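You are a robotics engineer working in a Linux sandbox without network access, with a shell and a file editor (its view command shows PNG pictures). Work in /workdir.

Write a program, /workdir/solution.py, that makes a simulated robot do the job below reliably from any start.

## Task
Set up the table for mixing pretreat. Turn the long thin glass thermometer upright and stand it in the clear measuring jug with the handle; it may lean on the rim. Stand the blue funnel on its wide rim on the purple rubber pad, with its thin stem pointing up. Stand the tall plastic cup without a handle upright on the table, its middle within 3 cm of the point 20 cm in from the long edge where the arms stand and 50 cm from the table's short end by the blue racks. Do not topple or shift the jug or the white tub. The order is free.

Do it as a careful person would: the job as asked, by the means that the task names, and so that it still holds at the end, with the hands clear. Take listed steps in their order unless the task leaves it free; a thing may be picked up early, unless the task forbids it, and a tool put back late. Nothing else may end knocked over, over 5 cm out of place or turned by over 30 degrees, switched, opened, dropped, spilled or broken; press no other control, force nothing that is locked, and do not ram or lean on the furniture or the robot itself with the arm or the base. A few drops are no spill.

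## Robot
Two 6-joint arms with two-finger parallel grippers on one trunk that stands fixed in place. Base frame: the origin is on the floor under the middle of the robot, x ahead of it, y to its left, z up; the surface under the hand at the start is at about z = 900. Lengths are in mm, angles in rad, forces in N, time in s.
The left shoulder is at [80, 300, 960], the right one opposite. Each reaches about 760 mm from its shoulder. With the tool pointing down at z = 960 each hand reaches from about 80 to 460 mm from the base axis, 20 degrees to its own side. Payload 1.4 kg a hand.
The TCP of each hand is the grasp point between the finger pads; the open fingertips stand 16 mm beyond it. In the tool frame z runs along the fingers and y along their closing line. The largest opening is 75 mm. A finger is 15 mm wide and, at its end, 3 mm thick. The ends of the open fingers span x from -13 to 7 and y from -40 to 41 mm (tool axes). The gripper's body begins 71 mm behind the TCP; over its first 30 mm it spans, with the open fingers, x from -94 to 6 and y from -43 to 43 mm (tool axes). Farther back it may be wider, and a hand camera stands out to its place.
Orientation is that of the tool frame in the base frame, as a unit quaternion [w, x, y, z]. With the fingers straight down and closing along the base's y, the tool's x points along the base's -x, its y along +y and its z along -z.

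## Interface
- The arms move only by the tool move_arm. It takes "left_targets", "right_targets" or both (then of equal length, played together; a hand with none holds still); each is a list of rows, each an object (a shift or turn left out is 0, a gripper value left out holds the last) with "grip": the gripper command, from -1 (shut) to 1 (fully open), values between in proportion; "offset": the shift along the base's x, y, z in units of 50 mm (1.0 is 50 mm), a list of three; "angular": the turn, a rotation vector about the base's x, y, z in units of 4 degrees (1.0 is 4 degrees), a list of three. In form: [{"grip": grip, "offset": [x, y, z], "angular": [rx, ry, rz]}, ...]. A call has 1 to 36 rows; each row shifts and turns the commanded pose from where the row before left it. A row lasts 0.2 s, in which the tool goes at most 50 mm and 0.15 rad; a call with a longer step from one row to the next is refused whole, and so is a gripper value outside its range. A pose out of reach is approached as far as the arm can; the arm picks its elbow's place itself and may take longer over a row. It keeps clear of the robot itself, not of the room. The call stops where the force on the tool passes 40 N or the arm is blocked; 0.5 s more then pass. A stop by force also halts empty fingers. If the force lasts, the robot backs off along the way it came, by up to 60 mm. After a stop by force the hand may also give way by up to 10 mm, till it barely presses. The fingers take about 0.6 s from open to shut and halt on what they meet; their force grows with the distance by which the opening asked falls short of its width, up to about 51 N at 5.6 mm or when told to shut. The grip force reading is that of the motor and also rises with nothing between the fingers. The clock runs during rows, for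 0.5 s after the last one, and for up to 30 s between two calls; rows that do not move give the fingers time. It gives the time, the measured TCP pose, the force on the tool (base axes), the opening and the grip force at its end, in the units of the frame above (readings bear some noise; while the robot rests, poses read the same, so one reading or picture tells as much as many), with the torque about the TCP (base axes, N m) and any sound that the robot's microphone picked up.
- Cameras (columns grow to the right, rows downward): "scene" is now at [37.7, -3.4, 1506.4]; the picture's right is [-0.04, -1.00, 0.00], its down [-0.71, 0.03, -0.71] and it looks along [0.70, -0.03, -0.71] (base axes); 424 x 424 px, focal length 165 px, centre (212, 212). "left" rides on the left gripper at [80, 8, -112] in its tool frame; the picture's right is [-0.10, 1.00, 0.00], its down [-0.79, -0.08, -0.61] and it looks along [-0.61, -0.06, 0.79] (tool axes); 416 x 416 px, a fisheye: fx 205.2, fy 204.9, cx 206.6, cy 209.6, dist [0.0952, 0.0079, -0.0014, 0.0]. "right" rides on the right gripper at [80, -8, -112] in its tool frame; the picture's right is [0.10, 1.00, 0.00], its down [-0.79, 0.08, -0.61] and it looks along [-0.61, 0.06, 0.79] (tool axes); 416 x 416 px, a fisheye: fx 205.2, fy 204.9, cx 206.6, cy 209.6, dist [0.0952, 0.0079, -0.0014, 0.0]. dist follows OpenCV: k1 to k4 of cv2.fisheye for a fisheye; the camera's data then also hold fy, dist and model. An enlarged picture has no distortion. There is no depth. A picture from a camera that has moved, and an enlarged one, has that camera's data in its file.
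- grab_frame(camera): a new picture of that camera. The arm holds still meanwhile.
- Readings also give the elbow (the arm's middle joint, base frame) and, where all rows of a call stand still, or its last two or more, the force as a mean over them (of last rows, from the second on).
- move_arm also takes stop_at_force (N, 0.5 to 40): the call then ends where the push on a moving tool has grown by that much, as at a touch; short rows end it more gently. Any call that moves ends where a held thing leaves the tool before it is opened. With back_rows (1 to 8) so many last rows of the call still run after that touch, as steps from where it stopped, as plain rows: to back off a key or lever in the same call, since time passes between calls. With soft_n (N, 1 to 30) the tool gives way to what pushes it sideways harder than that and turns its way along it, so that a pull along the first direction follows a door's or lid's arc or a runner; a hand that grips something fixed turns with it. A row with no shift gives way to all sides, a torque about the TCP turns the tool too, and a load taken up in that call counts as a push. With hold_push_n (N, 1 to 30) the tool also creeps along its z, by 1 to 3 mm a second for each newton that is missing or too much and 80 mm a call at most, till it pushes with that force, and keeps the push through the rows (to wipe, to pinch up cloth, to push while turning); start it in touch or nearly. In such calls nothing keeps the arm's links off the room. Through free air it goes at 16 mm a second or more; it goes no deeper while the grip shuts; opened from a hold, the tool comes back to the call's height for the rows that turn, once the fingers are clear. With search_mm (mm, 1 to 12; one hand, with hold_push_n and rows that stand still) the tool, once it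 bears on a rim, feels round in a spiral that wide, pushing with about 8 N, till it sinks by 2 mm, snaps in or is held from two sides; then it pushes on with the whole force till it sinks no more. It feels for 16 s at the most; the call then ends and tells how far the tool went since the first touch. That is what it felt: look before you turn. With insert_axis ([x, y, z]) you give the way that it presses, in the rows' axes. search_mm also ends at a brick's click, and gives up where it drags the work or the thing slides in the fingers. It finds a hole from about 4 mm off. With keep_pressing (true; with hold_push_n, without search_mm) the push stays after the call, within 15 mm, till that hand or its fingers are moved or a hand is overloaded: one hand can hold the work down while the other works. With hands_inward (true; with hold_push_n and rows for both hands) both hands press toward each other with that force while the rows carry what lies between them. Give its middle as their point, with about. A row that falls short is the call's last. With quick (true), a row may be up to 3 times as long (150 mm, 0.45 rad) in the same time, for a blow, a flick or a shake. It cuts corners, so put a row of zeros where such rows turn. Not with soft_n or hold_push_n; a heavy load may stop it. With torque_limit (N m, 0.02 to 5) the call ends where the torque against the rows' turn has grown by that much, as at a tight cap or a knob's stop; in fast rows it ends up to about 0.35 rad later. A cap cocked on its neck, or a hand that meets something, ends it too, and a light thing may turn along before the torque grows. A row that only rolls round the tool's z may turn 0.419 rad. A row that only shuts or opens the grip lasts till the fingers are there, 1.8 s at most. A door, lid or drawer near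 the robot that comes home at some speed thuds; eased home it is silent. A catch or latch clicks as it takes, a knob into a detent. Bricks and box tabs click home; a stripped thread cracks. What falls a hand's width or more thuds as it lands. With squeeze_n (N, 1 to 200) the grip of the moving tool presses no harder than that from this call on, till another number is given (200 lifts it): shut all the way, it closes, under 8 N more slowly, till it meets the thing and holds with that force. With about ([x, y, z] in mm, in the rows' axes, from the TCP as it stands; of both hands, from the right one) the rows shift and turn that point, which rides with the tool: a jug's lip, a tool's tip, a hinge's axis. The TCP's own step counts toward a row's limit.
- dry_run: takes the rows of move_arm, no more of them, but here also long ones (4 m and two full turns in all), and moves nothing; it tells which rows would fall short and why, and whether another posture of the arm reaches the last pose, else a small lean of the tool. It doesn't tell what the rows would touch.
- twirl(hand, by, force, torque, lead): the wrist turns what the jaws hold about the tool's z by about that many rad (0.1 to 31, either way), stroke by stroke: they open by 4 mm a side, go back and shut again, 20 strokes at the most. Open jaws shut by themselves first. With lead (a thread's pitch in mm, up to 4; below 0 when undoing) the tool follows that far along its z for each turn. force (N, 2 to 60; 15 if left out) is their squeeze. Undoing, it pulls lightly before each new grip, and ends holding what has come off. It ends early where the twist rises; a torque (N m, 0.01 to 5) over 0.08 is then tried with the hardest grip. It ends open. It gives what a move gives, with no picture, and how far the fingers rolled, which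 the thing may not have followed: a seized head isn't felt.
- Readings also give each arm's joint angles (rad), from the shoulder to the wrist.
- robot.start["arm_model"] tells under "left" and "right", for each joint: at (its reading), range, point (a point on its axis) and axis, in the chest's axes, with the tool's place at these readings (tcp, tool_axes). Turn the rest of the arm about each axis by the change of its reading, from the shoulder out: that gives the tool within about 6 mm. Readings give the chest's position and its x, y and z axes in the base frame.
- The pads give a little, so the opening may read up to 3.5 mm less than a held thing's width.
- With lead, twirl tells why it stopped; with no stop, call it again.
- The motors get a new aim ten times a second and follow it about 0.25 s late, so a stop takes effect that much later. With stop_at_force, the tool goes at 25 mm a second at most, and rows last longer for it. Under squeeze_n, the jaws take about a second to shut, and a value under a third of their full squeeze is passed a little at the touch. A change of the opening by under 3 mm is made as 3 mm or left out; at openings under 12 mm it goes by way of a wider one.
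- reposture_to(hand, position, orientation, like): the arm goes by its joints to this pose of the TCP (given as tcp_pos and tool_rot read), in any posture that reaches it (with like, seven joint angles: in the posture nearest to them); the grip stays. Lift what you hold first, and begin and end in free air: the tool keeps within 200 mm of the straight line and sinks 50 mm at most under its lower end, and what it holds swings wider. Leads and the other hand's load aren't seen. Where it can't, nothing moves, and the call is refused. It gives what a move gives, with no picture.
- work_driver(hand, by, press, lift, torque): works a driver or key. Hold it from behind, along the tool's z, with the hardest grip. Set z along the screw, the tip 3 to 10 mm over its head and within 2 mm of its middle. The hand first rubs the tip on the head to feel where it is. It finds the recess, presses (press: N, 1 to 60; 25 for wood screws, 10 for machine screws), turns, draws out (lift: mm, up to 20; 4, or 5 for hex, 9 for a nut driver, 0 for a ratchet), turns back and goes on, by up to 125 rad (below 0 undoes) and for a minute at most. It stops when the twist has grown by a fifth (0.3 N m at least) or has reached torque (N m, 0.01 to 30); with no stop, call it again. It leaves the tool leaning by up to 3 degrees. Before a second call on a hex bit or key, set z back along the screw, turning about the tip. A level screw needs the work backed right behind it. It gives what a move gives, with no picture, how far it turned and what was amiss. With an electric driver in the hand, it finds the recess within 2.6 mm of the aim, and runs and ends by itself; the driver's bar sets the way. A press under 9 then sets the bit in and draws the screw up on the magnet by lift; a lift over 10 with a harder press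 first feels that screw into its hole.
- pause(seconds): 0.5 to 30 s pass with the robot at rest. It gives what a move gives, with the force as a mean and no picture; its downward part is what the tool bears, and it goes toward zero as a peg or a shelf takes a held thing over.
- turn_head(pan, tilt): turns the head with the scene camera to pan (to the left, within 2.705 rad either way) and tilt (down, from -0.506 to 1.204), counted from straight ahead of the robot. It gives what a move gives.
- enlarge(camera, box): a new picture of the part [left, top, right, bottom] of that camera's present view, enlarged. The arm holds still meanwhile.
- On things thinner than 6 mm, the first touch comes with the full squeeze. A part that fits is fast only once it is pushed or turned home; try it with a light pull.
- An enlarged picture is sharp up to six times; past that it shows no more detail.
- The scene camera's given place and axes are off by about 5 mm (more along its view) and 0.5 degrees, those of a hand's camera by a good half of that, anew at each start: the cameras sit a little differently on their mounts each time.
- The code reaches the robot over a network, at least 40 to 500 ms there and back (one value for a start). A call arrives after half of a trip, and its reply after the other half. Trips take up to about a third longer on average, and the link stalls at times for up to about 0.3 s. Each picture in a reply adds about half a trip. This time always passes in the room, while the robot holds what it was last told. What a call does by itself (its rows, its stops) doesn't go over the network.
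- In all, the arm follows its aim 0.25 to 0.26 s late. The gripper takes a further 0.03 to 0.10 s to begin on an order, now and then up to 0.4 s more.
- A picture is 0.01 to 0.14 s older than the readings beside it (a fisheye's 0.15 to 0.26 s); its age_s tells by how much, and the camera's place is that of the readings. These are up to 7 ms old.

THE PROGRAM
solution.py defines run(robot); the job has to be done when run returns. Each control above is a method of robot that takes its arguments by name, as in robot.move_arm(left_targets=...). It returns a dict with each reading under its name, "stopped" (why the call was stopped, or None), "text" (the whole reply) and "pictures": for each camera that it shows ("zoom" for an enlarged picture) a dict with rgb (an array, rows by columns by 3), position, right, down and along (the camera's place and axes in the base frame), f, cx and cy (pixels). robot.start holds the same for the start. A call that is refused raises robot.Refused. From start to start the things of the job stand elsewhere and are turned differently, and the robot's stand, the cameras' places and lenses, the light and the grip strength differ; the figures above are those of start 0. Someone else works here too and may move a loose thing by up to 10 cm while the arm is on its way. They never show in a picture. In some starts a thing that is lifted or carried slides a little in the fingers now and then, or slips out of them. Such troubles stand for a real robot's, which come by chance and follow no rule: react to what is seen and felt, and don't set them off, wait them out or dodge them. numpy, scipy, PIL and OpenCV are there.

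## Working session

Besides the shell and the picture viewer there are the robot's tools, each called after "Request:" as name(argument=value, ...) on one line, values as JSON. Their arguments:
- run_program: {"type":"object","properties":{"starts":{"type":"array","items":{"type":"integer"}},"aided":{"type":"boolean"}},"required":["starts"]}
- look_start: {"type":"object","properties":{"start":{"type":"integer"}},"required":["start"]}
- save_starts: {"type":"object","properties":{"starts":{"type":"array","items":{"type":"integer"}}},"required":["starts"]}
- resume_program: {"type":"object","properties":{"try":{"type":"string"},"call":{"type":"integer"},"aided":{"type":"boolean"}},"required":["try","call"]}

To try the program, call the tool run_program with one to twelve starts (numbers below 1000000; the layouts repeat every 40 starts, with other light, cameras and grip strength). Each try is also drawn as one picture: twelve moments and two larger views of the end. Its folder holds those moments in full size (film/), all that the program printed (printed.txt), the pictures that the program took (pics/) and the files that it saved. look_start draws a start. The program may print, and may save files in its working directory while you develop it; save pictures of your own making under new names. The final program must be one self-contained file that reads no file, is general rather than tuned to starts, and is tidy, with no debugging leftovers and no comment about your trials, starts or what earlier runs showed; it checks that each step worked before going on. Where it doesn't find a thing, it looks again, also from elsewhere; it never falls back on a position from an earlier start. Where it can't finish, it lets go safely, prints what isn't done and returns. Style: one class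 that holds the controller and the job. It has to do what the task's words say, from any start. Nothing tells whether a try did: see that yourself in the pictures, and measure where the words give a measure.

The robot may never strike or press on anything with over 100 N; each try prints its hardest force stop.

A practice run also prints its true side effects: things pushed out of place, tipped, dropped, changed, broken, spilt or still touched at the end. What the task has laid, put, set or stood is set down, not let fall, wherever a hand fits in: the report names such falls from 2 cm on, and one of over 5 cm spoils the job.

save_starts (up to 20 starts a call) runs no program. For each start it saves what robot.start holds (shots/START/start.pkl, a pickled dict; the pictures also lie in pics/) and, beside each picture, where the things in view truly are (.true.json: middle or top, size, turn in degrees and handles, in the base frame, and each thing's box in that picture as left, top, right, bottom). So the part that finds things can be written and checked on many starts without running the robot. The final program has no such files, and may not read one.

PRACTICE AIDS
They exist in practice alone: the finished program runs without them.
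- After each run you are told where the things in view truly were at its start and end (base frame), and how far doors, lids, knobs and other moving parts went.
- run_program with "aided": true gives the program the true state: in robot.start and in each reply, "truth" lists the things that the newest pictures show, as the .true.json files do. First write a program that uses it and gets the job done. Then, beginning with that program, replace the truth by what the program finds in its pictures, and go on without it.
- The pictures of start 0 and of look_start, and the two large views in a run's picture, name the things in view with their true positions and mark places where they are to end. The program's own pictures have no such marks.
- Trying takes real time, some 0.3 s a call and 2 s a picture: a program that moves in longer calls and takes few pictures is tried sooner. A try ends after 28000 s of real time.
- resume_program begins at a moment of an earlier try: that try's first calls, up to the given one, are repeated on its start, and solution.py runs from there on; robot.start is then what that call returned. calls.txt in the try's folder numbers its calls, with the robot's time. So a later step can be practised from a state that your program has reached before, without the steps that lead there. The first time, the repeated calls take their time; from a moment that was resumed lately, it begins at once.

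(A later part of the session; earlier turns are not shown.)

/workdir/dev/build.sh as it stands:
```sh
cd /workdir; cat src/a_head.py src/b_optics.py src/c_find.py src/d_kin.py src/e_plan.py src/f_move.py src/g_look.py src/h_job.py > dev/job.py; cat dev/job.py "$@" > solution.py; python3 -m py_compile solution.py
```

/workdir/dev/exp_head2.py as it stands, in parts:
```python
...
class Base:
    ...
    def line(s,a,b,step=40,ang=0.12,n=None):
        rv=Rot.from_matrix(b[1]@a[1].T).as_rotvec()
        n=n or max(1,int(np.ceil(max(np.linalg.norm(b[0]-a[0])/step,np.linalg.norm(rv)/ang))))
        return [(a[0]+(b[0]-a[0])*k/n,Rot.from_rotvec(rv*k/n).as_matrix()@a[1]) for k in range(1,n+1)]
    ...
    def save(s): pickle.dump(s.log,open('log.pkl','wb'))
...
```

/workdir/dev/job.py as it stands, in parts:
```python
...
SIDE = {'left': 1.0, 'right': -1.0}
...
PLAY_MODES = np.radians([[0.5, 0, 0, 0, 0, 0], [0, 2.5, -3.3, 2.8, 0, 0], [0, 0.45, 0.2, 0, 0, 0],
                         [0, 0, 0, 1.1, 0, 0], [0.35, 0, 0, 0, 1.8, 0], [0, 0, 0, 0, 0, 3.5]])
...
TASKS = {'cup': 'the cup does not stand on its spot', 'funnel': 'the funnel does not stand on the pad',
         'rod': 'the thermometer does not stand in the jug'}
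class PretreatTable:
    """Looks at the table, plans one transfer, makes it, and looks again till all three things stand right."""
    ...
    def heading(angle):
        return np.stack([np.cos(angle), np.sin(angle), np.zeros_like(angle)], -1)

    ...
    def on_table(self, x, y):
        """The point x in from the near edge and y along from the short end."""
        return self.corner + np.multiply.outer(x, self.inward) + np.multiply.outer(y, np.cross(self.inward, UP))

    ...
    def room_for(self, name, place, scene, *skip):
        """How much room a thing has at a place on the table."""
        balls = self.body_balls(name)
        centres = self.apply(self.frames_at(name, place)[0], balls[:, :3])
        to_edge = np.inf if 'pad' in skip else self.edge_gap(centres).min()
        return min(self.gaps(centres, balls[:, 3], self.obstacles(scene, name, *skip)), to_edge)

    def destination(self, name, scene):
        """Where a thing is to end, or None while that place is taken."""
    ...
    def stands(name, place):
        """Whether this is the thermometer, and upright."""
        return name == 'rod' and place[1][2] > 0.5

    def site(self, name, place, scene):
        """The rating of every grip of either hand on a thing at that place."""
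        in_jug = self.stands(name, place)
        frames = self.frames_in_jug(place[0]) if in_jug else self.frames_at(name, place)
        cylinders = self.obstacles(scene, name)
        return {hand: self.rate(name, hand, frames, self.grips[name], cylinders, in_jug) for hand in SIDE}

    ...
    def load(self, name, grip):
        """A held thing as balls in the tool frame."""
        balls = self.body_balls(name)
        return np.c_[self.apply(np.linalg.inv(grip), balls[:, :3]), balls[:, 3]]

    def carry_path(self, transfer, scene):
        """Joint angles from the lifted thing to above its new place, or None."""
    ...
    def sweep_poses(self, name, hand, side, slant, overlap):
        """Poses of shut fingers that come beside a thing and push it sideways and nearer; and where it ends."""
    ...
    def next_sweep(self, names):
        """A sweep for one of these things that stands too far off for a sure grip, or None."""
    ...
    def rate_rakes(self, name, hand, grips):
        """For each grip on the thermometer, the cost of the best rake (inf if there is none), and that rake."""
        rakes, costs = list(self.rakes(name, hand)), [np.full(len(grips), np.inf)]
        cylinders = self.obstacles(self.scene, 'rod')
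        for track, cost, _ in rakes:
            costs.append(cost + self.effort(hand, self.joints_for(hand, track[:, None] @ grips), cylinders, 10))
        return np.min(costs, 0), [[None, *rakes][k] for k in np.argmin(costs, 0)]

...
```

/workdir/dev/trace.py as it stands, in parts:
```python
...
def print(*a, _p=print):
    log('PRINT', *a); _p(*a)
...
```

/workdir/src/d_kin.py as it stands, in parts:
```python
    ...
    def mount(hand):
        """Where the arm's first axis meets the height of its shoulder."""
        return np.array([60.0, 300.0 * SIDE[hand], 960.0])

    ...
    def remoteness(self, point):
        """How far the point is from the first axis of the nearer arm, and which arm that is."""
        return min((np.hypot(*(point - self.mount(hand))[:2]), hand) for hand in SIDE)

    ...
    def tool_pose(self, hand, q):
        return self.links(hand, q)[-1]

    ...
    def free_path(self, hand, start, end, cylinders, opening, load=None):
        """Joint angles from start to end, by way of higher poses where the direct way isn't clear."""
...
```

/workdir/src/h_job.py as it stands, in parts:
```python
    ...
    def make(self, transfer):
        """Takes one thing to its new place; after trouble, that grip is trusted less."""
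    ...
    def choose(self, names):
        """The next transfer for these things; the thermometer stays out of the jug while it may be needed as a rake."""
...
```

```bash
cd /workdir && cat > dev/t56.py <<'E'
exec(open('dev/t42.py').read().split("def one")[0])
import itertools, copy
PretreatTable.low_path_=PretreatTable.low_path
def quick(self,hand,a,b,cyl,load):
    if np.isnan([a,b]).any(): return None
    p=self.free_path(hand,a,b,cyl,10,load)
    return p if p is not None else self.low_path_(hand,a,b,cyl,load)
PretreatTable.low_path=quick
def free(J,n,p,margin):
    h=J.handle; J.handle=J.true_handle; r=J.room_for(n,p,J.scene); J.handle=h; return r>margin
def shove(J,n,rng,lo,hi,margin=8):
    for _ in range(60):
        d=rng.uniform(lo,hi)*J.heading(rng.uniform(0,2*np.pi)); p=J.scene[n]
        q=(p[0]+d,J.heading(np.arctan2(p[1][1],p[1][0])+rng.normal()*0.1)) if n=='rod' else np.append((p+d)[:2],900)
        if free(J,n,q,margin): J.scene[n]=q; return True
def start(seed):
    rng=np.random.default_rng(seed); s=seed%40; J=make(s)
    J.play={h:rng.normal(size=6)@PLAY_MODES for h in SIDE}
    if seed//40%2:
        for n in ('cup','funnel','rod'): shove(J,n,rng,0,30,20)
    J.corner=J.corner+np.append(rng.normal(size=2)*3,0)
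    return J,rng
def play(J,rng,moved_at,slip):
    o=[]; names=('cup','funnel','rod'); sweeps=dict.fromkeys(M.FAR,16); count=dict.fromkeys(names,12)
    for k in range(45):
        if not names: return o,True
        sw=J.next_sweep([n for n in names if sweeps.get(n)]); m=sw or J.choose(tuple(n for n in names if count[n]>0))
        if m is None: o.append('STUCK'); return o,False
        n=m['name']
        if k==moved_at and shove(J,n,rng,40,100): o.append('MOVED-'+n[0]); J.mistrust[n,m['hand']][m.get('number',0)]+=1.5*(not sw); continue
        if sw:
            sweeps[n]-=1
            for slant,overlap in itertools.product(np.radians(np.arange(-9,20,3)),range(14,46,2)):
                poses,place=J.sweep_poses(n,sw['hand'],sw['side'],slant,overlap)
                if np.allclose(poses,sw['poses']): J.scene[n]=place; break
            o.append('sw'+n[0]); continue
        count[n]-=1
        if 'raked' in m:
            n=m['raked']; _,(r,)=J.rate_rakes(n,m['hand'],m['grip'][None]); J.scene[n]=r[2]; o.append('RAKE'+n[0]); continue
        if rng.uniform()<slip:
            p=J.carry_path(m,J.scene); F=(J.tool_pose(m['hand'],p)@np.linalg.inv(m['grip']))[rng.integers(len(p))]
            if n=='rod':
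                way=J.heading(np.arctan2(F[1,0],F[0,0])+rng.normal()*0.3); mid=F[:3,3]+150*F[:3,0]+rng.normal(size=3)*30; q=(np.append(mid[:2],905)-150*way,way)
            else: q=np.append(F[:2,3]+rng.normal(size=2)*10,900)
            if free(J,n,q,0):
                J.scene[n]=q; J.mistrust[n,m['hand']][m['number']]+=1.5; o.append('SLIP-'+n[0]); names=names if n in names else (*names,n); continue
        dest=J.destination(n,J.scene); final=dest is not None and np.allclose(np.hstack(dest),np.hstack(m['place']))
        o.append(n[0]+m['hand'][0]+('' if final else '*')); J.scene[n]=m['place']; J.laid[n].append(m['place'])
        if n=='rod' and final and rng.uniform()<0.6: J.scene[n]=(m['place'][0],np.array([0.6,0,0.8]))
        names=tuple(x for x in names if x!=n)+(() if final else (n,))
    o.append('LONG'); return o,False
def one(seed):
    J,rng=start(seed); t0=time.time()
    o,ok=play(J,rng,int(rng.integers(5)),0.15)
    if not ok: pickle.dump(J.__dict__,open('dev/stuck/%d.pkl'%seed,'wb'))
    return '%d %s %.0fs '%(seed,'ok' if ok else 'FAIL',time.time()-t0)+' '.join(o)
if __name__=='__main__':
    with Pool(2) as p:
        for r in p.imap_unordered(one,range(int(sys.argv[1]),int(sys.argv[2])) if len(sys.argv)==3 else list(map(int,sys.argv[1:]))): print(r,flush=True)
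E
mkdir -p dev/stuck; OMP_NUM_THREADS=1 OPENBLAS_NUM_THREADS=1 python3 dev/t56.py 0 240 > dev/t56_a.txt 2>&1; wc -l dev/t56_a.txt; grep -v " ok " dev/t56_a.txt
```

```text
240 dev/t56_a.txt
```

```bash
cd /workdir && awk '{print NF-3}' dev/t56_a.txt | sort -n | uniq -c | tr '\n' ';'; echo; awk 'NF>20' dev/t56_a.txt | cut -c1-200; (OMP_NUM_THREADS=1 OPENBLAS_NUM_THREADS=1 python3 dev/t56.py 240 1200 > dev/t56_b.txt 2>&1; grep -v " ok " dev/t56_b.txt)
```

```text
     29 3;     42 4;     50 5;     48 6;     20 7;     19 8;     12 9;      8 10;      9 11;      1 12;      1 16;      1 19;
146 ok 14s swc swc swc swc MOVED-c swc swc swc swc swc swc swc fl rl* SLIP-r rl* rr cl* cr
Still running in the background as job /tmp/bash_jobs.1000/37845d1656c3 (pid 13362).
```

```bash
cd /workdir && sleep 420; wc -l dev/t56_b.txt; grep -v " ok " dev/t56_b.txt
```

```text
869 dev/t56_b.txt
252 FAIL 26s rl* fr MOVED-r cl STUCK
395 FAIL 26s fr* fl MOVED-r cl STUCK
455 FAIL 5s swf fr rr* rr MOVED-c swc swc swc STUCK
795 FAIL 23s swc fr* SLIP-f fl MOVED-r cl STUCK
844 FAIL 2s SLIP-f fl rr MOVED-c swc STUCK
895 FAIL 13s swc swf rr* rr MOVED-f cl STUCK
1017 FAIL 19s swc swc swc SLIP-r MOVED-c swc swc swc cl* fl STUCK
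```

```bash
cd /workdir && sleep 150; wc -l dev/t56_b.txt; grep -v " ok " dev/t56_b.txt | tail -n +8; cat > dev/t57.py <<'E'
exec(open('dev/t42.py').read().split("def one")[0])
import itertools, glob
from PIL import Image, ImageDraw
fs=sorted(glob.glob('dev/stuck/*.pkl'),key=lambda f:int(f.split('/')[-1][:-4]))
W=Image.new('RGB',(400*4,330*((len(fs)+3)//4)),'white'); d=ImageDraw.Draw(W)
for i,f in enumerate(fs):
    J=PretreatTable.__new__(PretreatTable); J.__dict__.update(pickle.load(open(f,'rb')))
    ox,oy=400*(i%4),330*(i//4); px=lambda p:(ox+(600-p[1])*0.29,oy+(1120-p[0])*0.29)
    circ=lambda p,r,c:d.ellipse([px(p)[0]-r*.29,px(p)[1]-r*.29,px(p)[0]+r*.29,px(p)[1]+r*.29],outline=c)
    d.polygon([px(J.on_table(a,b)) for a,b in ((0,0),(766,0),(766,1000),(0,1000))],outline='gray')
    for h in SIDE: circ(J.mount(h),15,'black')
    S=J.scene; circ(S['cup'],49,'green'); circ(S['funnel'],58,'blue'); circ(S['jug'],60,'black'); circ(S['tub'],47,'gray'); circ(S['pad'][0],40,'purple'); circ(J.on_table(200,500),8,'green')
    d.line([px(S['jug']),px(S['jug']+113*J.true_handle[0])],'black')
    if not J.stands('rod',S['rod']): d.line([px(S['rod'][0]),px(S['rod'][0]+300*S['rod'][1])],'orange',2); circ(S['rod'][0],10,'red')
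    d.text((ox+5,oy+5),f,'black')
    o=[]
    for n in TASKS:
        if n=='rod' and J.stands(n,S[n]): continue
        src=J.site(n,S[n],S); dest=J.destination(n,S); tg=dest is not None and J.site(n,dest,S)
        o.append('%s D%.0f src %s tgt %s'%(n,J.remoteness(S[n] if n!='rod' else S[n][0]+150*S[n][1])[0],[round(float(src[h][0].min()),1) for h in SIDE],tg and [round(float(tg[h][0].min()),1) for h in SIDE]))
    print(f,' | '.join(o))
W.save('dev/stuck.png')
E
python3 dev/t57.py
```

```text
938 dev/t56_b.txt
dev/stuck/252.pkl cup D533 src [0.0, 0.0] tgt [0.0, 0.0] | funnel D368 src [0.0, 0.0] tgt [0.0, 0.0] | rod D616 src [inf, inf] tgt [inf, 0.0]
dev/stuck/395.pkl cup D482 src [0.0, 0.0] tgt [0.0, 0.0] | funnel D505 src [0.0, 3.0] tgt [0.0, 3.0] | rod D603 src [inf, inf] tgt [inf, 0.0]
dev/stuck/455.pkl cup D756 src [inf, inf] tgt [0.0, 0.0] | funnel D520 src [0.0, 1.5] tgt [0.0, 1.5]
dev/stuck/795.pkl cup D482 src [0.0, 0.0] tgt [0.0, 0.0] | funnel D505 src [0.0, 3.0] tgt [0.0, 3.0] | rod D662 src [inf, inf] tgt [inf, 0.0]
dev/stuck/844.pkl cup D732 src [inf, inf] tgt [0.0, 0.0] | funnel D496 src [0.0, 0.0] tgt [0.0, 0.0]
dev/stuck/895.pkl cup D484 src [0.0, 0.0] tgt [0.0, 0.0] | funnel D762 src [inf, inf] tgt [0.0, 1.5]
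dev/stuck/1017.pkl cup D462 src [0.0, 0.0] tgt False | funnel D588 src [0.0, 1.1] tgt [0.0, 1.1] | rod D544 src [inf, inf] tgt [inf, 0.0]
```

View /workdir/dev/stuck.png

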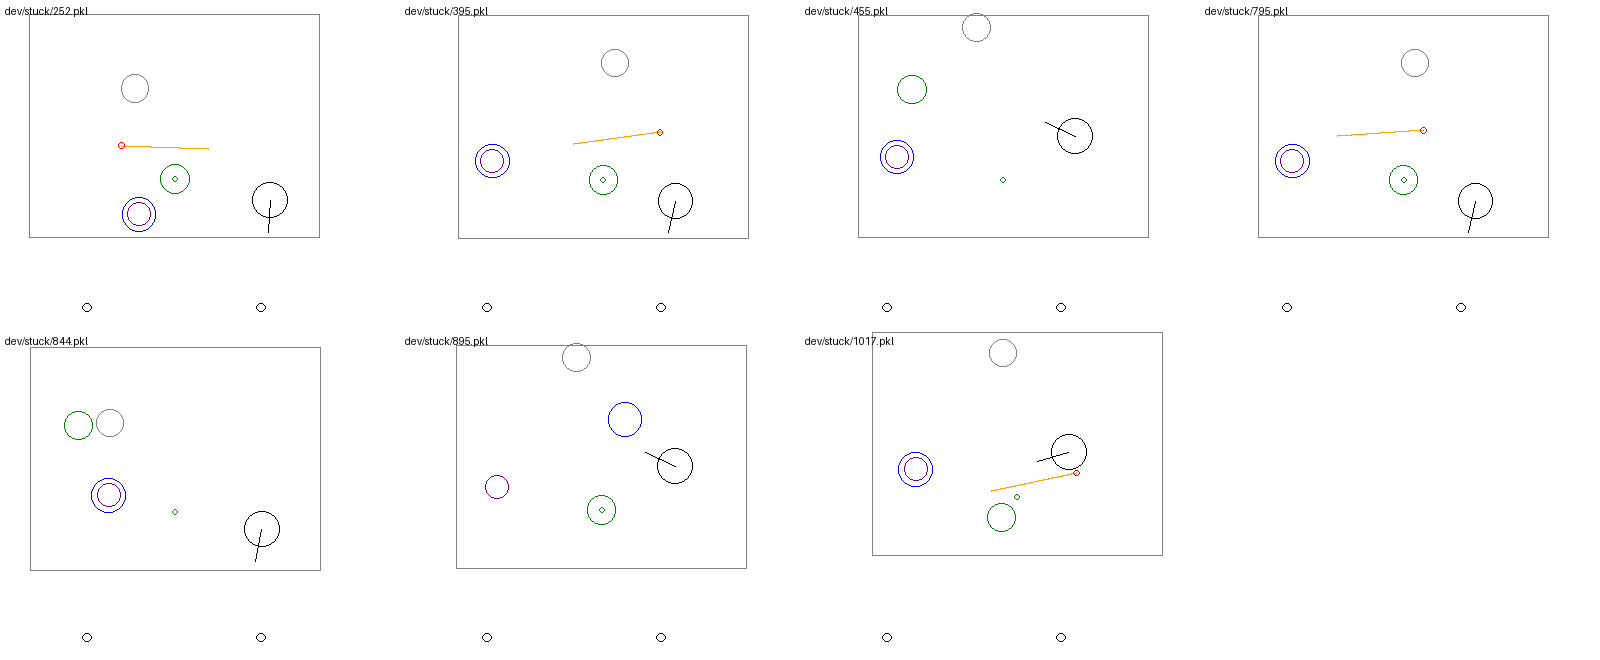

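```bash
cd /workdir && while [ ! -f /tmp/bash_jobs.1000/37845d1656c3/rc ]; do sleep 5; done; grep -c . dev/t56_b.txt; grep -v " ok " dev/t56_b.txt | tail -n +8; sh dev/build.sh && awk 'length>120' solution.py; tail -4 solution.py; cp solution.py clean_053.py; rm -rf src_bak_053; cp -r src src_bak_053
```

```text
960


def run(robot):
    PretreatTable(robot).run()
```

Request:
run_program(starts=[5049,5037,5012,5013,5014,5015,5016,5017,5018,5019,5020,5021])

```text
start 5049: the program ran to its end; ended at 281 s after 137 calls; force stops 0; side effects: none; picture: runs/053_start5049/film.png
truly, at the start (base frame, mm): lab thermometer middle [470.0, 1.0, 905.0], turned -102.0 degrees; measuring jug middle [481.0, -322.0, 972.0], turned -30.0 degrees; funnel middle [599.0, 7.0, 962.0], turned 96.0 degrees; rubber pad middle [501.0, 227.0, 906.0], turned 18.0 degrees; plastic cup middle [715.0, 173.0, 970.0], turned -13.0 degrees; white table far end top [730.0, -170.0, 900.0], turned 0.0 degrees; white ink tub middle [933.0, 44.0, 954.0], turned 141.0 degrees
truly, at the end (base frame, mm): lab thermometer middle [431.0, -351.0, 1053.0], turned -130.0 degrees; measuring jug middle [481.0, -322.0, 972.0], turned -29.0 degrees; funnel middle [496.0, 227.0, 974.0], turned 117.0 degrees; rubber pad middle [501.0, 227.0, 906.0], turned 18.0 degrees; plastic cup middle [561.0, -157.0, 970.0], turned -47.0 degrees; white table far end top [730.0, -170.0, 900.0], turned 0.0 degrees; white ink tub middle [933.0, 44.0, 954.0], turned 141.0 degrees
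The table is set.

start 5037: the program ran to its end; ended at 479 s after 254 calls; force stops 0; side effects: none; picture: runs/053_start5037/film.png
truly, at the start (base frame, mm): lab thermometer middle [516.0, 0.0, 905.0], turned -148.0 degrees; measuring jug middle [574.0, -373.0, 972.0], turned 119.0 degrees; funnel middle [765.0, 2.0, 962.0], turned -178.0 degrees; rubber pad middle [505.0, 199.0, 906.0], turned 43.0 degrees; plastic cup middle [786.0, 141.0, 970.0], turned -7.0 degrees; white table far end top [780.0, -220.0, 900.0], turned 0.0 degrees; white ink tub middle [952.0, -15.0, 954.0], turned 54.0 degrees
truly, at the end (base frame, mm): lab thermometer middle [529.0, -388.0, 1052.0], turned -179.0 degrees; measuring jug middle [574.0, -373.0, 972.0], turned 119.0 degrees; funnel middle [496.0, 192.0, 974.0], turned -145.0 degrees; rubber pad middle [505.0, 199.0, 906.0], turned 43.0 degrees; plastic cup middle [599.0, -199.0, 970.0], turned -74.0 degrees; white table far end top [780.0, -220.0, 900.0], turned 0.0 degrees; white ink tub middle [952.0, -15.0, 954.0], turned 54.0 degrees
Drawing the funnel nearer: the left hand does not get beside it
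The table is set.

start 5012: the program ran to its end; ended at 277 s after 143 calls; force stops 0; side effects: none; picture: runs/053_start5012/film.png
truly, at the start (base frame, mm): lab thermometer middle [422.0, -136.0, 905.0], turned -40.0 degrees; measuring jug middle [415.0, -332.0, 972.0], turned -178.0 degrees; funnel middle [721.0, -90.0, 962.0], turned -22.0 degrees; rubber pad middle [381.0, 121.0, 906.0], turned 3.0 degrees; plastic cup middle [620.0, 261.0, 970.0], turned -94.0 degrees; white table far end top [680.0, -20.0, 900.0], turned 0.0 degrees; white ink tub middle [815.0, 134.0, 954.0], turned -163.0 degrees; sleeve hoop middle [427.0, -604.0, 989.0], turned -16.0 degrees; sleeve hoop middle [443.0, -610.0, 974.0], turned 0.0 degrees; bar clamp middle [322.0, -804.0, 791.0], turned 0.0 degrees; sleeve platen middle [473.0, -809.0, 941.0], turned 0.0 degrees
truly, at the end (base frame, mm): lab thermometer middle [394.0, -370.0, 1053.0], turned -120.0 degrees; measuring jug middle [415.0, -332.0, 972.0], turned -178.0 degrees; funnel middle [387.0, 121.0, 974.0], turned 12.0 degrees; rubber pad middle [381.0, 121.0, 906.0], turned 3.0 degrees; plastic cup middle [495.0, -11.0, 970.0], turned -111.0 degrees; white ink tub middle [815.0, 134.0, 954.0], turned -163.0 degrees; sleeve hoop middle [427.0, -604.0, 989.0], turned -16.0 degrees; bar clamp middle [322.0, -804.0, 791.0], turned 0.0 degrees; sleeve hoop middle [443.0, -610.0, 974.0], turned 0.0 degrees
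The table is set.

start 5013: the program ran to its end; ended at 267 s after 147 calls; force stops 0; side effects: none; picture: runs/053_start5013/film.png
truly, at the start (base frame, mm): lab thermometer middle [532.0, -48.0, 905.0], turned -99.0 degrees; measuring jug middle [392.0, -288.0, 972.0], turned -65.0 degrees; funnel middle [670.0, 63.0, 962.0], turned 118.0 degrees; rubber pad middle [469.0, 284.0, 906.0], turned -12.0 degrees; plastic cup middle [718.0, 253.0, 970.0], turned -66.0 degrees; white table far end top [680.0, -20.0, 900.0], turned 0.0 degrees; white ink tub middle [860.0, 177.0, 954.0], turned -11.0 degrees; sleeve hoop middle [427.0, -604.0, 989.0], turned -16.0 degrees; sleeve hoop middle [443.0, -610.0, 974.0], turned 0.0 degrees; bar clamp middle [322.0, -804.0, 791.0], turned 0.0 degrees; sleeve platen middle [473.0, -809.0, 941.0], turned 0.0 degrees
truly, at the end (base frame, mm): lab thermometer middle [365.0, -235.0, 1024.0], turned 109.0 degrees; measuring jug middle [392.0, -288.0, 972.0], turned -65.0 degrees; funnel middle [464.0, 287.0, 974.0], turned 133.0 degrees; rubber pad middle [469.0, 284.0, 906.0], turned -12.0 degrees; plastic cup middle [503.0, -7.0, 970.0], turned -97.0 degrees; white ink tub middle [860.0, 177.0, 954.0], turned -11.0 degrees; sleeve hoop middle [427.0, -604.0, 989.0], turned -16.0 degrees; bar clamp middle [322.0, -804.0, 791.0], turned 0.0 degrees; sleeve hoop middle [443.0, -610.0, 974.0], turned 0.0 degrees
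The table is set.

start 5014: the program ran to its end; ended at 188 s after 113 calls; force stops 0; side effects: none; picture: runs/053_start5014/film.png
truly, at the start (base frame, mm): lab thermometer middle [345.0, -148.0, 905.0], turned -109.0 degrees; measuring jug middle [491.0, -447.0, 972.0], turned 162.0 degrees; funnel middle [729.0, -138.0, 962.0], turned -30.0 degrees; rubber pad middle [476.0, 43.0, 906.0], turned 86.0 degrees; plastic cup middle [684.0, 185.0, 970.0], turned -180.0 degrees; white table far end top [680.0, -120.0, 900.0], turned 0.0 degrees; white ink tub middle [838.0, 19.0, 954.0], turned -173.0 degrees; sleeve hoop middle [427.0, -704.0, 989.0], turned -16.0 degrees; sleeve hoop middle [443.0, -710.0, 974.0], turned 0.0 degrees
truly, at the end (base frame, mm): lab thermometer middle [465.0, -418.0, 1053.0], turned 144.0 degrees; measuring jug middle [491.0, -447.0, 972.0], turned 162.0 degrees; funnel middle [485.0, 46.0, 974.0], turned -6.0 degrees; rubber pad middle [476.0, 43.0, 906.0], turned 86.0 degrees; plastic cup middle [499.0, -104.0, 970.0], turned 154.0 degrees; white table far end top [680.0, -120.0, 900.0], turned 0.0 degrees; white ink tub middle [838.0, 19.0, 954.0], turned -173.0 degrees; sleeve hoop middle [427.0, -704.0, 989.0], turned -16.0 degrees; sleeve hoop middle [443.0, -710.0, 974.0], turned 0.0 degrees
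The table is set.

start 5015: the program ran to its end; ended at 362 s after 170 calls; force stops 0; side effects: none; picture: runs/053_start5015/film.png
truly, at the start (base frame, mm): lab thermometer middle [469.0, 17.0, 905.0], turned -121.0 degrees; measuring jug middle [655.0, -335.0, 972.0], turned 70.0 degrees; funnel middle [788.0, -82.0, 962.0], turned 58.0 degrees; rubber pad middle [579.0, 265.0, 906.0], turned 39.0 degrees; plastic cup middle [746.0, 116.0, 970.0], turned 175.0 degrees; white table far end top [680.0, -120.0, 900.0], turned 0.0 degrees; white ink tub middle [1025.0, -9.0, 954.0], turned 68.0 degrees; sleeve hoop middle [427.0, -704.0, 989.0], turned -16.0 degrees; sleeve hoop middle [443.0, -710.0, 974.0], turned 0.0 degrees
truly, at the end (base frame, mm): lab thermometer middle [598.0, -349.0, 1053.0], turned -172.0 degrees; measuring jug middle [655.0, -335.0, 972.0], turned 70.0 degrees; funnel middle [573.0, 261.0, 974.0], turned 91.0 degrees; rubber pad middle [579.0, 265.0, 906.0], turned 39.0 degrees; plastic cup middle [507.0, -108.0, 970.0], turned 85.0 degrees; white table far end top [680.0, -120.0, 900.0], turned 0.0 degrees; white ink tub middle [1025.0, -9.0, 954.0], turned 68.0 degrees; sleeve hoop middle [427.0, -704.0, 989.0], turned -16.0 degrees; sleeve hoop middle [443.0, -710.0, 974.0], turned 0.0 degrees
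truly, parts that move: second cuff lock turns from 0 (shut) to 100 (open) degrees: -1 at the start, -1 to -1 on the way, -1 at the end
Moving the funnel: the right arm stopped: stopped in row 7 (right hand): the held thing left the tool; the commanded pose is now the measured one
While backing out: the right arm stopped: stopped in row 1 (right hand): the held thing left the tool; the commanded pose is now the measured one
The table is set.

start 5016: the program ran to its end; ended at 540 s after 289 calls; force stops 0; side effects: none; picture: runs/053_start5016/film.png
truly, at the start (base frame, mm): lab thermometer middle [464.0, -49.0, 905.0], turned -117.0 degrees; measuring jug middle [450.0, -296.0, 972.0], turned -180.0 degrees; funnel middle [653.0, 25.0, 962.0], turned -43.0 degrees; rubber pad middle [605.0, 318.0, 906.0], turned -25.0 degrees; plastic cup middle [797.0, 249.0, 970.0], turned 58.0 degrees; white table far end top [730.0, 30.0, 900.0], turned 0.0 degrees; white ink tub middle [869.0, 26.0, 954.0], turned 74.0 degrees; sleeve hoop middle [477.0, -554.0, 989.0], turned -16.0 degrees; sleeve hoop middle [493.0, -560.0, 974.0], turned 0.0 degrees; bar clamp middle [372.0, -754.0, 791.0], turned 0.0 degrees; clamp jaw middle [309.0, -754.0, 774.0], slid to 0.5 (shut 0.0, open -105.0); clamp trigger middle [237.0, -754.0, 691.0], turned to -0.0 degrees (shut 0.0, open 24.0); sleeve platen middle [523.0, -759.0, 941.0], turned 0.0 degrees
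truly, at the end (base frame, mm): lab thermometer middle [413.0, -297.0, 1053.0], turned -179.0 degrees; measuring jug middle [450.0, -296.0, 972.0], turned -180.0 degrees; funnel middle [616.0, 311.0, 974.0], turned -16.0 degrees; rubber pad middle [605.0, 318.0, 906.0], turned -25.0 degrees; plastic cup middle [549.0, 41.0, 970.0], turned -71.0 degrees; white table far end top [730.0, 30.0, 900.0], turned 0.0 degrees; white ink tub middle [869.0, 26.0, 954.0], turned 74.0 degrees; bar clamp middle [372.0, -754.0, 791.0], turned 0.0 degrees
truly, parts that move: clamp jaw slides from 0 (shut) to -105 (open) mm: 0.5 at the start, 0.5 to 0.5 on the way, 0.5 at the end; clamp trigger turns from 0 (shut) to 24 (open) degrees: -0 at the start, -0 to -0 on the way, -0 at the end
Moving the rod: the right arm stopped: stopped in row 8 (right hand): the held thing left the tool; the commanded pose is now the measured one
Moving the rod: the thermometer does not come over the middle of the jug
Moving the rod: the right arm stopped: stopped in row 6 (right hand): the held thing left the tool; the commanded pose is now the measured one
The table is set.

start 5017: the program ran to its end; ended at 362 s after 189 calls; force stops 0; side effects: none; picture: runs/053_start5017/film.png
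truly, at the start (base frame, mm): lab thermometer middle [507.0, -211.0, 905.0], turned 78.0 degrees; measuring jug middle [693.0, -313.0, 972.0], turned 112.0 degrees; funnel middle [710.0, -85.0, 962.0], turned 41.0 degrees; rubber pad middle [640.0, 201.0, 906.0], turned -94.0 degrees; plastic cup middle [797.0, 100.0, 970.0], turned 0.0 degrees; white table far end top [730.0, -170.0, 900.0], turned 0.0 degrees; white ink tub middle [1040.0, -100.0, 954.0], turned -23.0 degrees
truly, at the end (base frame, mm): lab thermometer middle [647.0, -329.0, 1053.0], turned -176.0 degrees; measuring jug middle [693.0, -313.0, 972.0], turned 113.0 degrees; funnel middle [643.0, 204.0, 974.0], turned 65.0 degrees; rubber pad middle [640.0, 201.0, 906.0], turned -94.0 degrees; plastic cup middle [562.0, -155.0, 970.0], turned -83.0 degrees; white table far end top [730.0, -170.0, 900.0], turned 0.0 degrees; white ink tub middle [1040.0, -100.0, 954.0], turned -23.0 degrees
The table is set.

start 5018: the program ran to its end; ended at 325 s after 173 calls; force stops 0; side effects: none; picture: runs/053_start5018/film.png
truly, at the start (base frame, mm): lab thermometer middle [420.0, -6.0, 905.0], turned 32.0 degrees; measuring jug middle [437.0, -333.0, 972.0], turned 174.0 degrees; funnel middle [667.0, -29.0, 962.0], turned 85.0 degrees; rubber pad middle [436.0, 292.0, 906.0], turned 65.0 degrees; plastic cup middle [628.0, 327.0, 970.0], turned 3.0 degrees; white ink tub middle [729.0, 126.0, 954.0], turned 112.0 degrees; sleeve hoop middle [427.0, -604.0, 989.0], turned -16.0 degrees; sleeve hoop middle [443.0, -610.0, 974.0], turned 0.0 degrees; bar clamp middle [322.0, -804.0, 791.0], turned 0.0 degrees; sleeve platen middle [473.0, -809.0, 941.0],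 turned 0.0 degrees; clamp jaw middle [259.0, -804.0, 774.0], slid to 0.5 (shut 0.0, open -105.0)
truly, at the end (base frame, mm): lab thermometer middle [415.0, -299.0, 1053.0], turned 133.0 degrees; measuring jug middle [437.0, -333.0, 972.0], turned 174.0 degrees; funnel middle [432.0, 299.0, 974.0], turned 115.0 degrees; rubber pad middle [436.0, 292.0, 906.0], turned 65.0 degrees; plastic cup middle [499.0, 1.0, 970.0], turned -31.0 degrees; white table far end top [680.0, -20.0, 900.0], turned 0.0 degrees; white ink tub middle [729.0, 126.0, 954.0], turned 112.0 degrees; sleeve hoop middle [427.0, -604.0, 989.0], turned -16.0 degrees; bar clamp middle [322.0, -804.0, 791.0], turned 0.0 degrees; sleeve hoop middle [443.0, -610.0, 974.0], turned 0.0 degrees
truly, parts that move: clamp jaw slides from 0 (shut) to -105 (open) mm: 0.5 at the start, 0.5 to 0.5 on the way, 0.5 at the end
Moving the rod: the right hand does not see the rod where it was
The table is set.

start 5019: the program ran to its end; ended at 302 s after 153 calls; force stops 0; side effects: none; picture: runs/053_start5019/film.png
truly, at the start (base frame, mm): lab thermometer middle [474.0, -21.0, 905.0], turned 128.0 degrees; measuring jug middle [509.0, -260.0, 972.0], turned -157.0 degrees; funnel middle [705.0, -36.0, 962.0], turned 38.0 degrees; rubber pad middle [527.0, 326.0, 906.0], turned -84.0 degrees; plastic cup middle [780.0, 225.0, 970.0], turned 175.0 degrees; white table far end top [780.0, -20.0, 900.0], turned 0.0 degrees; white ink tub middle [937.0, 76.0, 954.0], turned 176.0 degrees; sleeve hoop middle [527.0, -604.0, 989.0], turned -16.0 degrees
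truly, at the end (base frame, mm): lab thermometer middle [484.0, -289.0, 1053.0], turned -128.0 degrees; measuring jug middle [509.0, -260.0, 972.0], turned -157.0 degrees; funnel middle [528.0, 337.0, 974.0], turned 78.0 degrees; rubber pad middle [527.0, 326.0, 906.0], turned -84.0 degrees; plastic cup middle [596.0, -10.0, 970.0], turned 165.0 degrees; white ink tub middle [937.0, 76.0, 954.0], turned 176.0 degrees
The table is set.

start 5020: the program ran to its end; ended at 197 s after 118 calls; force stops 0; side effects: none; picture: runs/053_start5020/film.png
truly, at the start (base frame, mm): lab thermometer middle [470.0, -44.0, 905.0], turned 115.0 degrees; measuring jug middle [505.0, -457.0, 972.0], turned -134.0 degrees; funnel middle [647.0, -135.0, 962.0], turned -86.0 degrees; rubber pad middle [430.0, 204.0, 906.0], turned -112.0 degrees; plastic cup middle [714.0, 119.0, 970.0], turned -5.0 degrees; white table far end top [730.0, -170.0, 900.0], turned 0.0 degrees; white ink tub middle [886.0, 42.0, 954.0], turned 163.0 degrees
truly, at the end (base frame, mm): lab thermometer middle [463.0, -443.0, 1052.0], turned 179.0 degrees; measuring jug middle [505.0, -457.0, 972.0], turned -134.0 degrees; funnel middle [437.0, 201.0, 974.0], turned -49.0 degrees; rubber pad middle [430.0, 204.0, 906.0], turned -112.0 degrees; plastic cup middle [540.0, -150.0, 970.0], turned -35.0 degrees; white table far end top [730.0, -170.0, 900.0], turned 0.0 degrees; white ink tub middle [886.0, 42.0, 954.0], turned 163.0 degrees
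The table is set.

start 5021: the program ran to its end; ended at 233 s after 123 calls; force stops 0; side effects: none; picture: runs/053_start5021/film.png
truly, at the start (base frame, mm): lab thermometer middle [442.0, -6.0, 905.0], turned 20.0 degrees; measuring jug middle [460.0, -264.0, 972.0], turned -32.0 degrees; funnel middle [605.0, 178.0, 962.0], turned 132.0 degrees; rubber pad middle [428.0, 306.0, 906.0], turned 85.0 degrees; plastic cup middle [689.0, 353.0, 970.0], turned 137.0 degrees; white table far end top [680.0, -70.0, 900.0], turned 0.0 degrees; white ink tub middle [776.0, 71.0, 954.0], turned -90.0 degrees; sleeve hoop middle [427.0, -654.0, 989.0], turned -16.0 degrees; sleeve hoop middle [443.0, -660.0, 974.0], turned 0.0 degrees; bar clamp middle [322.0, -854.0, 791.0], turned 0.0 degrees
truly, at the end (base frame, mm): lab thermometer middle [409.0, -216.0, 1053.0], turned 133.0 degrees; measuring jug middle [460.0, -264.0, 972.0], turned -32.0 degrees; funnel middle [421.0, 310.0, 974.0], turned 147.0 degrees; rubber pad middle [428.0, 306.0, 906.0], turned 85.0 degrees; plastic cup middle [510.0, -48.0, 970.0], turned 92.0 degrees; white table far end top [680.0, -70.0, 900.0], turned 0.0 degrees; white ink tub middle [776.0, 71.0, 954.0], turned -90.0 degrees; sleeve hoop middle [427.0, -654.0, 989.0], turned -16.0 degrees; sleeve hoop middle [443.0, -660.0, 974.0], turned 0.0 degrees; bar clamp middle [322.0, -854.0, 791.0], turned 0.0 degrees
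The table is set.
```

```bash
cd /workdir && cmp solution.py clean_053.py && echo same && wc -l solution.py && grep -nE "open\(|pickle|truth|imwrite|np\.save|np\.load|TODO|debug|runs/" solution.py | head; python3 -m py_compile solution.py && echo compiles; sed -n 1,70p solution.py
```

```text
same
1843 solution.py
compiles
"""Sets the table for mixing pretreat: thermometer into the jug, funnel onto the pad, cup onto its spot.

Lengths are in mm and angles in radians unless a name or comment says degrees.
"""
import itertools

import cv2
import numpy as np
from scipy.optimize import least_squares, minimize
from scipy.spatial.transform import Rotation

UP = np.array([0.0, 0.0, 1.0])
TABLE_Z = 900.0
TABLE_DEPTH = 766.0
WORK_LENGTH = 1000.0            # of free table, from the short end to the sleeve press
PRESS_TOP = 1045.0
SPOT_IN, SPOT_ALONG = 200.0, 500.0

# Turned things as (radius, height) from the foot up.
PROFILE = {
    'cup': [(35.0, 0.0), (47.0, 136.0), (48.7, 138.5)],
    'funnel': [(57.5, 0.0), (57.5, 4.0), (8.0, 70.0), (5.6, 125.0)],
    'jug': [(50.0, 0.0), (60.0, 145.0)],
    'tub': [(31.0, 0.0), (43.0, 98.0), (47.0, 98.1), (47.0, 108.0)],
}
# The room that they take up, with handle or tab, as cylinders (radius, top).
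ENVELOPE = {'cup': [(50, 141)], 'tub': [(49, 110)], 'jug': [(112, 147)],
            'funnel': [(78, 8), (50, 30), (30, 60), (12, 126)]}
JUG_PARTS = [(0, 62), (-42, 32), (87, 26)]      # body, spout and handle as (distance toward the handle, radius)
# How well an outline has to show to the scene camera, and to a hand's camera.
MIN_MERIT = {'cup': 0.6, 'jug': 0.58, 'tub': 0.45, 'rod': 0.35}
SIGHT_MERIT = {'cup': 0.38, 'funnel': 0.45, 'rod': 0.45}
GLARE = 263.5                   # a view's brightness from which on the picture is washed out
PAD_SIZE = (150.0, 85.0, 12.0)
ROD_LENGTH, ROD_RADIUS, SHAFT_RADIUS = 300.0, 5.0, 4.2
BULB_AT, COLLAR_AT = 8.5, 281.5     # from the thermometer's lower end

SIDE = {'left': 1.0, 'right': -1.0}
JOINT_LOW = np.array([-2.0, -1.51, 0.42, -1.51, -1.51, -2.035])
JOINT_HIGH = np.array([2.0, 2.035, 2.95, 1.51, 1.51, 2.035])
JOINT_RESERVE = np.array([0.1, 0.1, 0.25, 0.16, 0.16, 0.2])  # that a plan should leave to the limits
JOINT_SWAY = np.array([3.0, 3.0, 2.0, 1.0, 1.0, 0.5])        # how much each joint counts in a path's length
JOINT_FRICTION = np.array([0.001, 0.013, 0.010, 0.009, 0.0015, 0.001])
# The independent ways in which the true joint angles stray from their readings, one standard deviation each.
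PLAY_MODES = np.radians([[0.5, 0, 0, 0, 0, 0], [0, 2.5, -3.3, 2.8, 0, 0], [0, 0.45, 0.2, 0, 0, 0],
                         [0, 0, 0, 1.1, 0, 0], [0.35, 0, 0, 0, 1.8, 0], [0, 0, 0, 0, 0, 3.5]])
FLEX = np.array([0, -0.5, 1, -0.5, 0, 0])                    # hardly moves the tool of a stretched arm
WRIST_TO_TCP = np.array([44.0, 0.0, 166.3])
HOME = np.array([1.22, -0.30, 1.20, 1.00, 0.0, 0.0])         # hand high and out to the side
FOLDED = [(-0.45, 1.55, 1.45), (-0.55, 1.35, 1.45)]          # shoulder, elbow and wrist on the way there
LOOKOUT = (0.0, 1.25, 1.4)                                   # and with the hand's camera over the table
MAX_OPENING = 75.0

# The hand as balls (x, y, z, radius) in the tool frame; a finger's y counts from its inner face.
FINGER_BALLS = np.array([(0, 1, 9, 7), (-4, 3, -8, 11), (-12, 6, -27, 18), (-14, 10, -52, 20),
                         (-55, 8, -55, 24)], float)
HAND_BALLS = np.array([(-44, 0, -95, 50), (-44, 0, -135, 40), (-44, 0, -166, 42), (-88, 0, -166, 36),
                       (45, 0, -120, 20), (80, 0, -112, 18)], float)
ARM_RADIUS = 40.0

OPENING = {'cup': 28.0, 'funnel': 50.0, 'rod': 36.0}
SQUEEZE = {'cup': 25.0, 'funnel': 20.0, 'rod': 22.0}
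MAY_MOVE = 100.0                # how far someone else may shift a thing
CARRY_LIFT = {'cup': 30.0, 'funnel': 45.0, 'rod': 30.0}     # a funnel that slides down the fingers has to clear the pad
ROD_LEAN, ROD_OFF_MIDDLE = np.radians(5.5), 35.0
JUG_FLOOR = 4.0
OVER_JUG = 185.0                # of the thermometer's lower end, from the jug's floor
# A thing that stands too far from the arms' axes for a sure grip is first drawn nearer: with the shut fingers
# as far as these reach, and beyond that with the thermometer as a rake.
FAR = {'cup': 700.0, 'funnel': 752.0}
```

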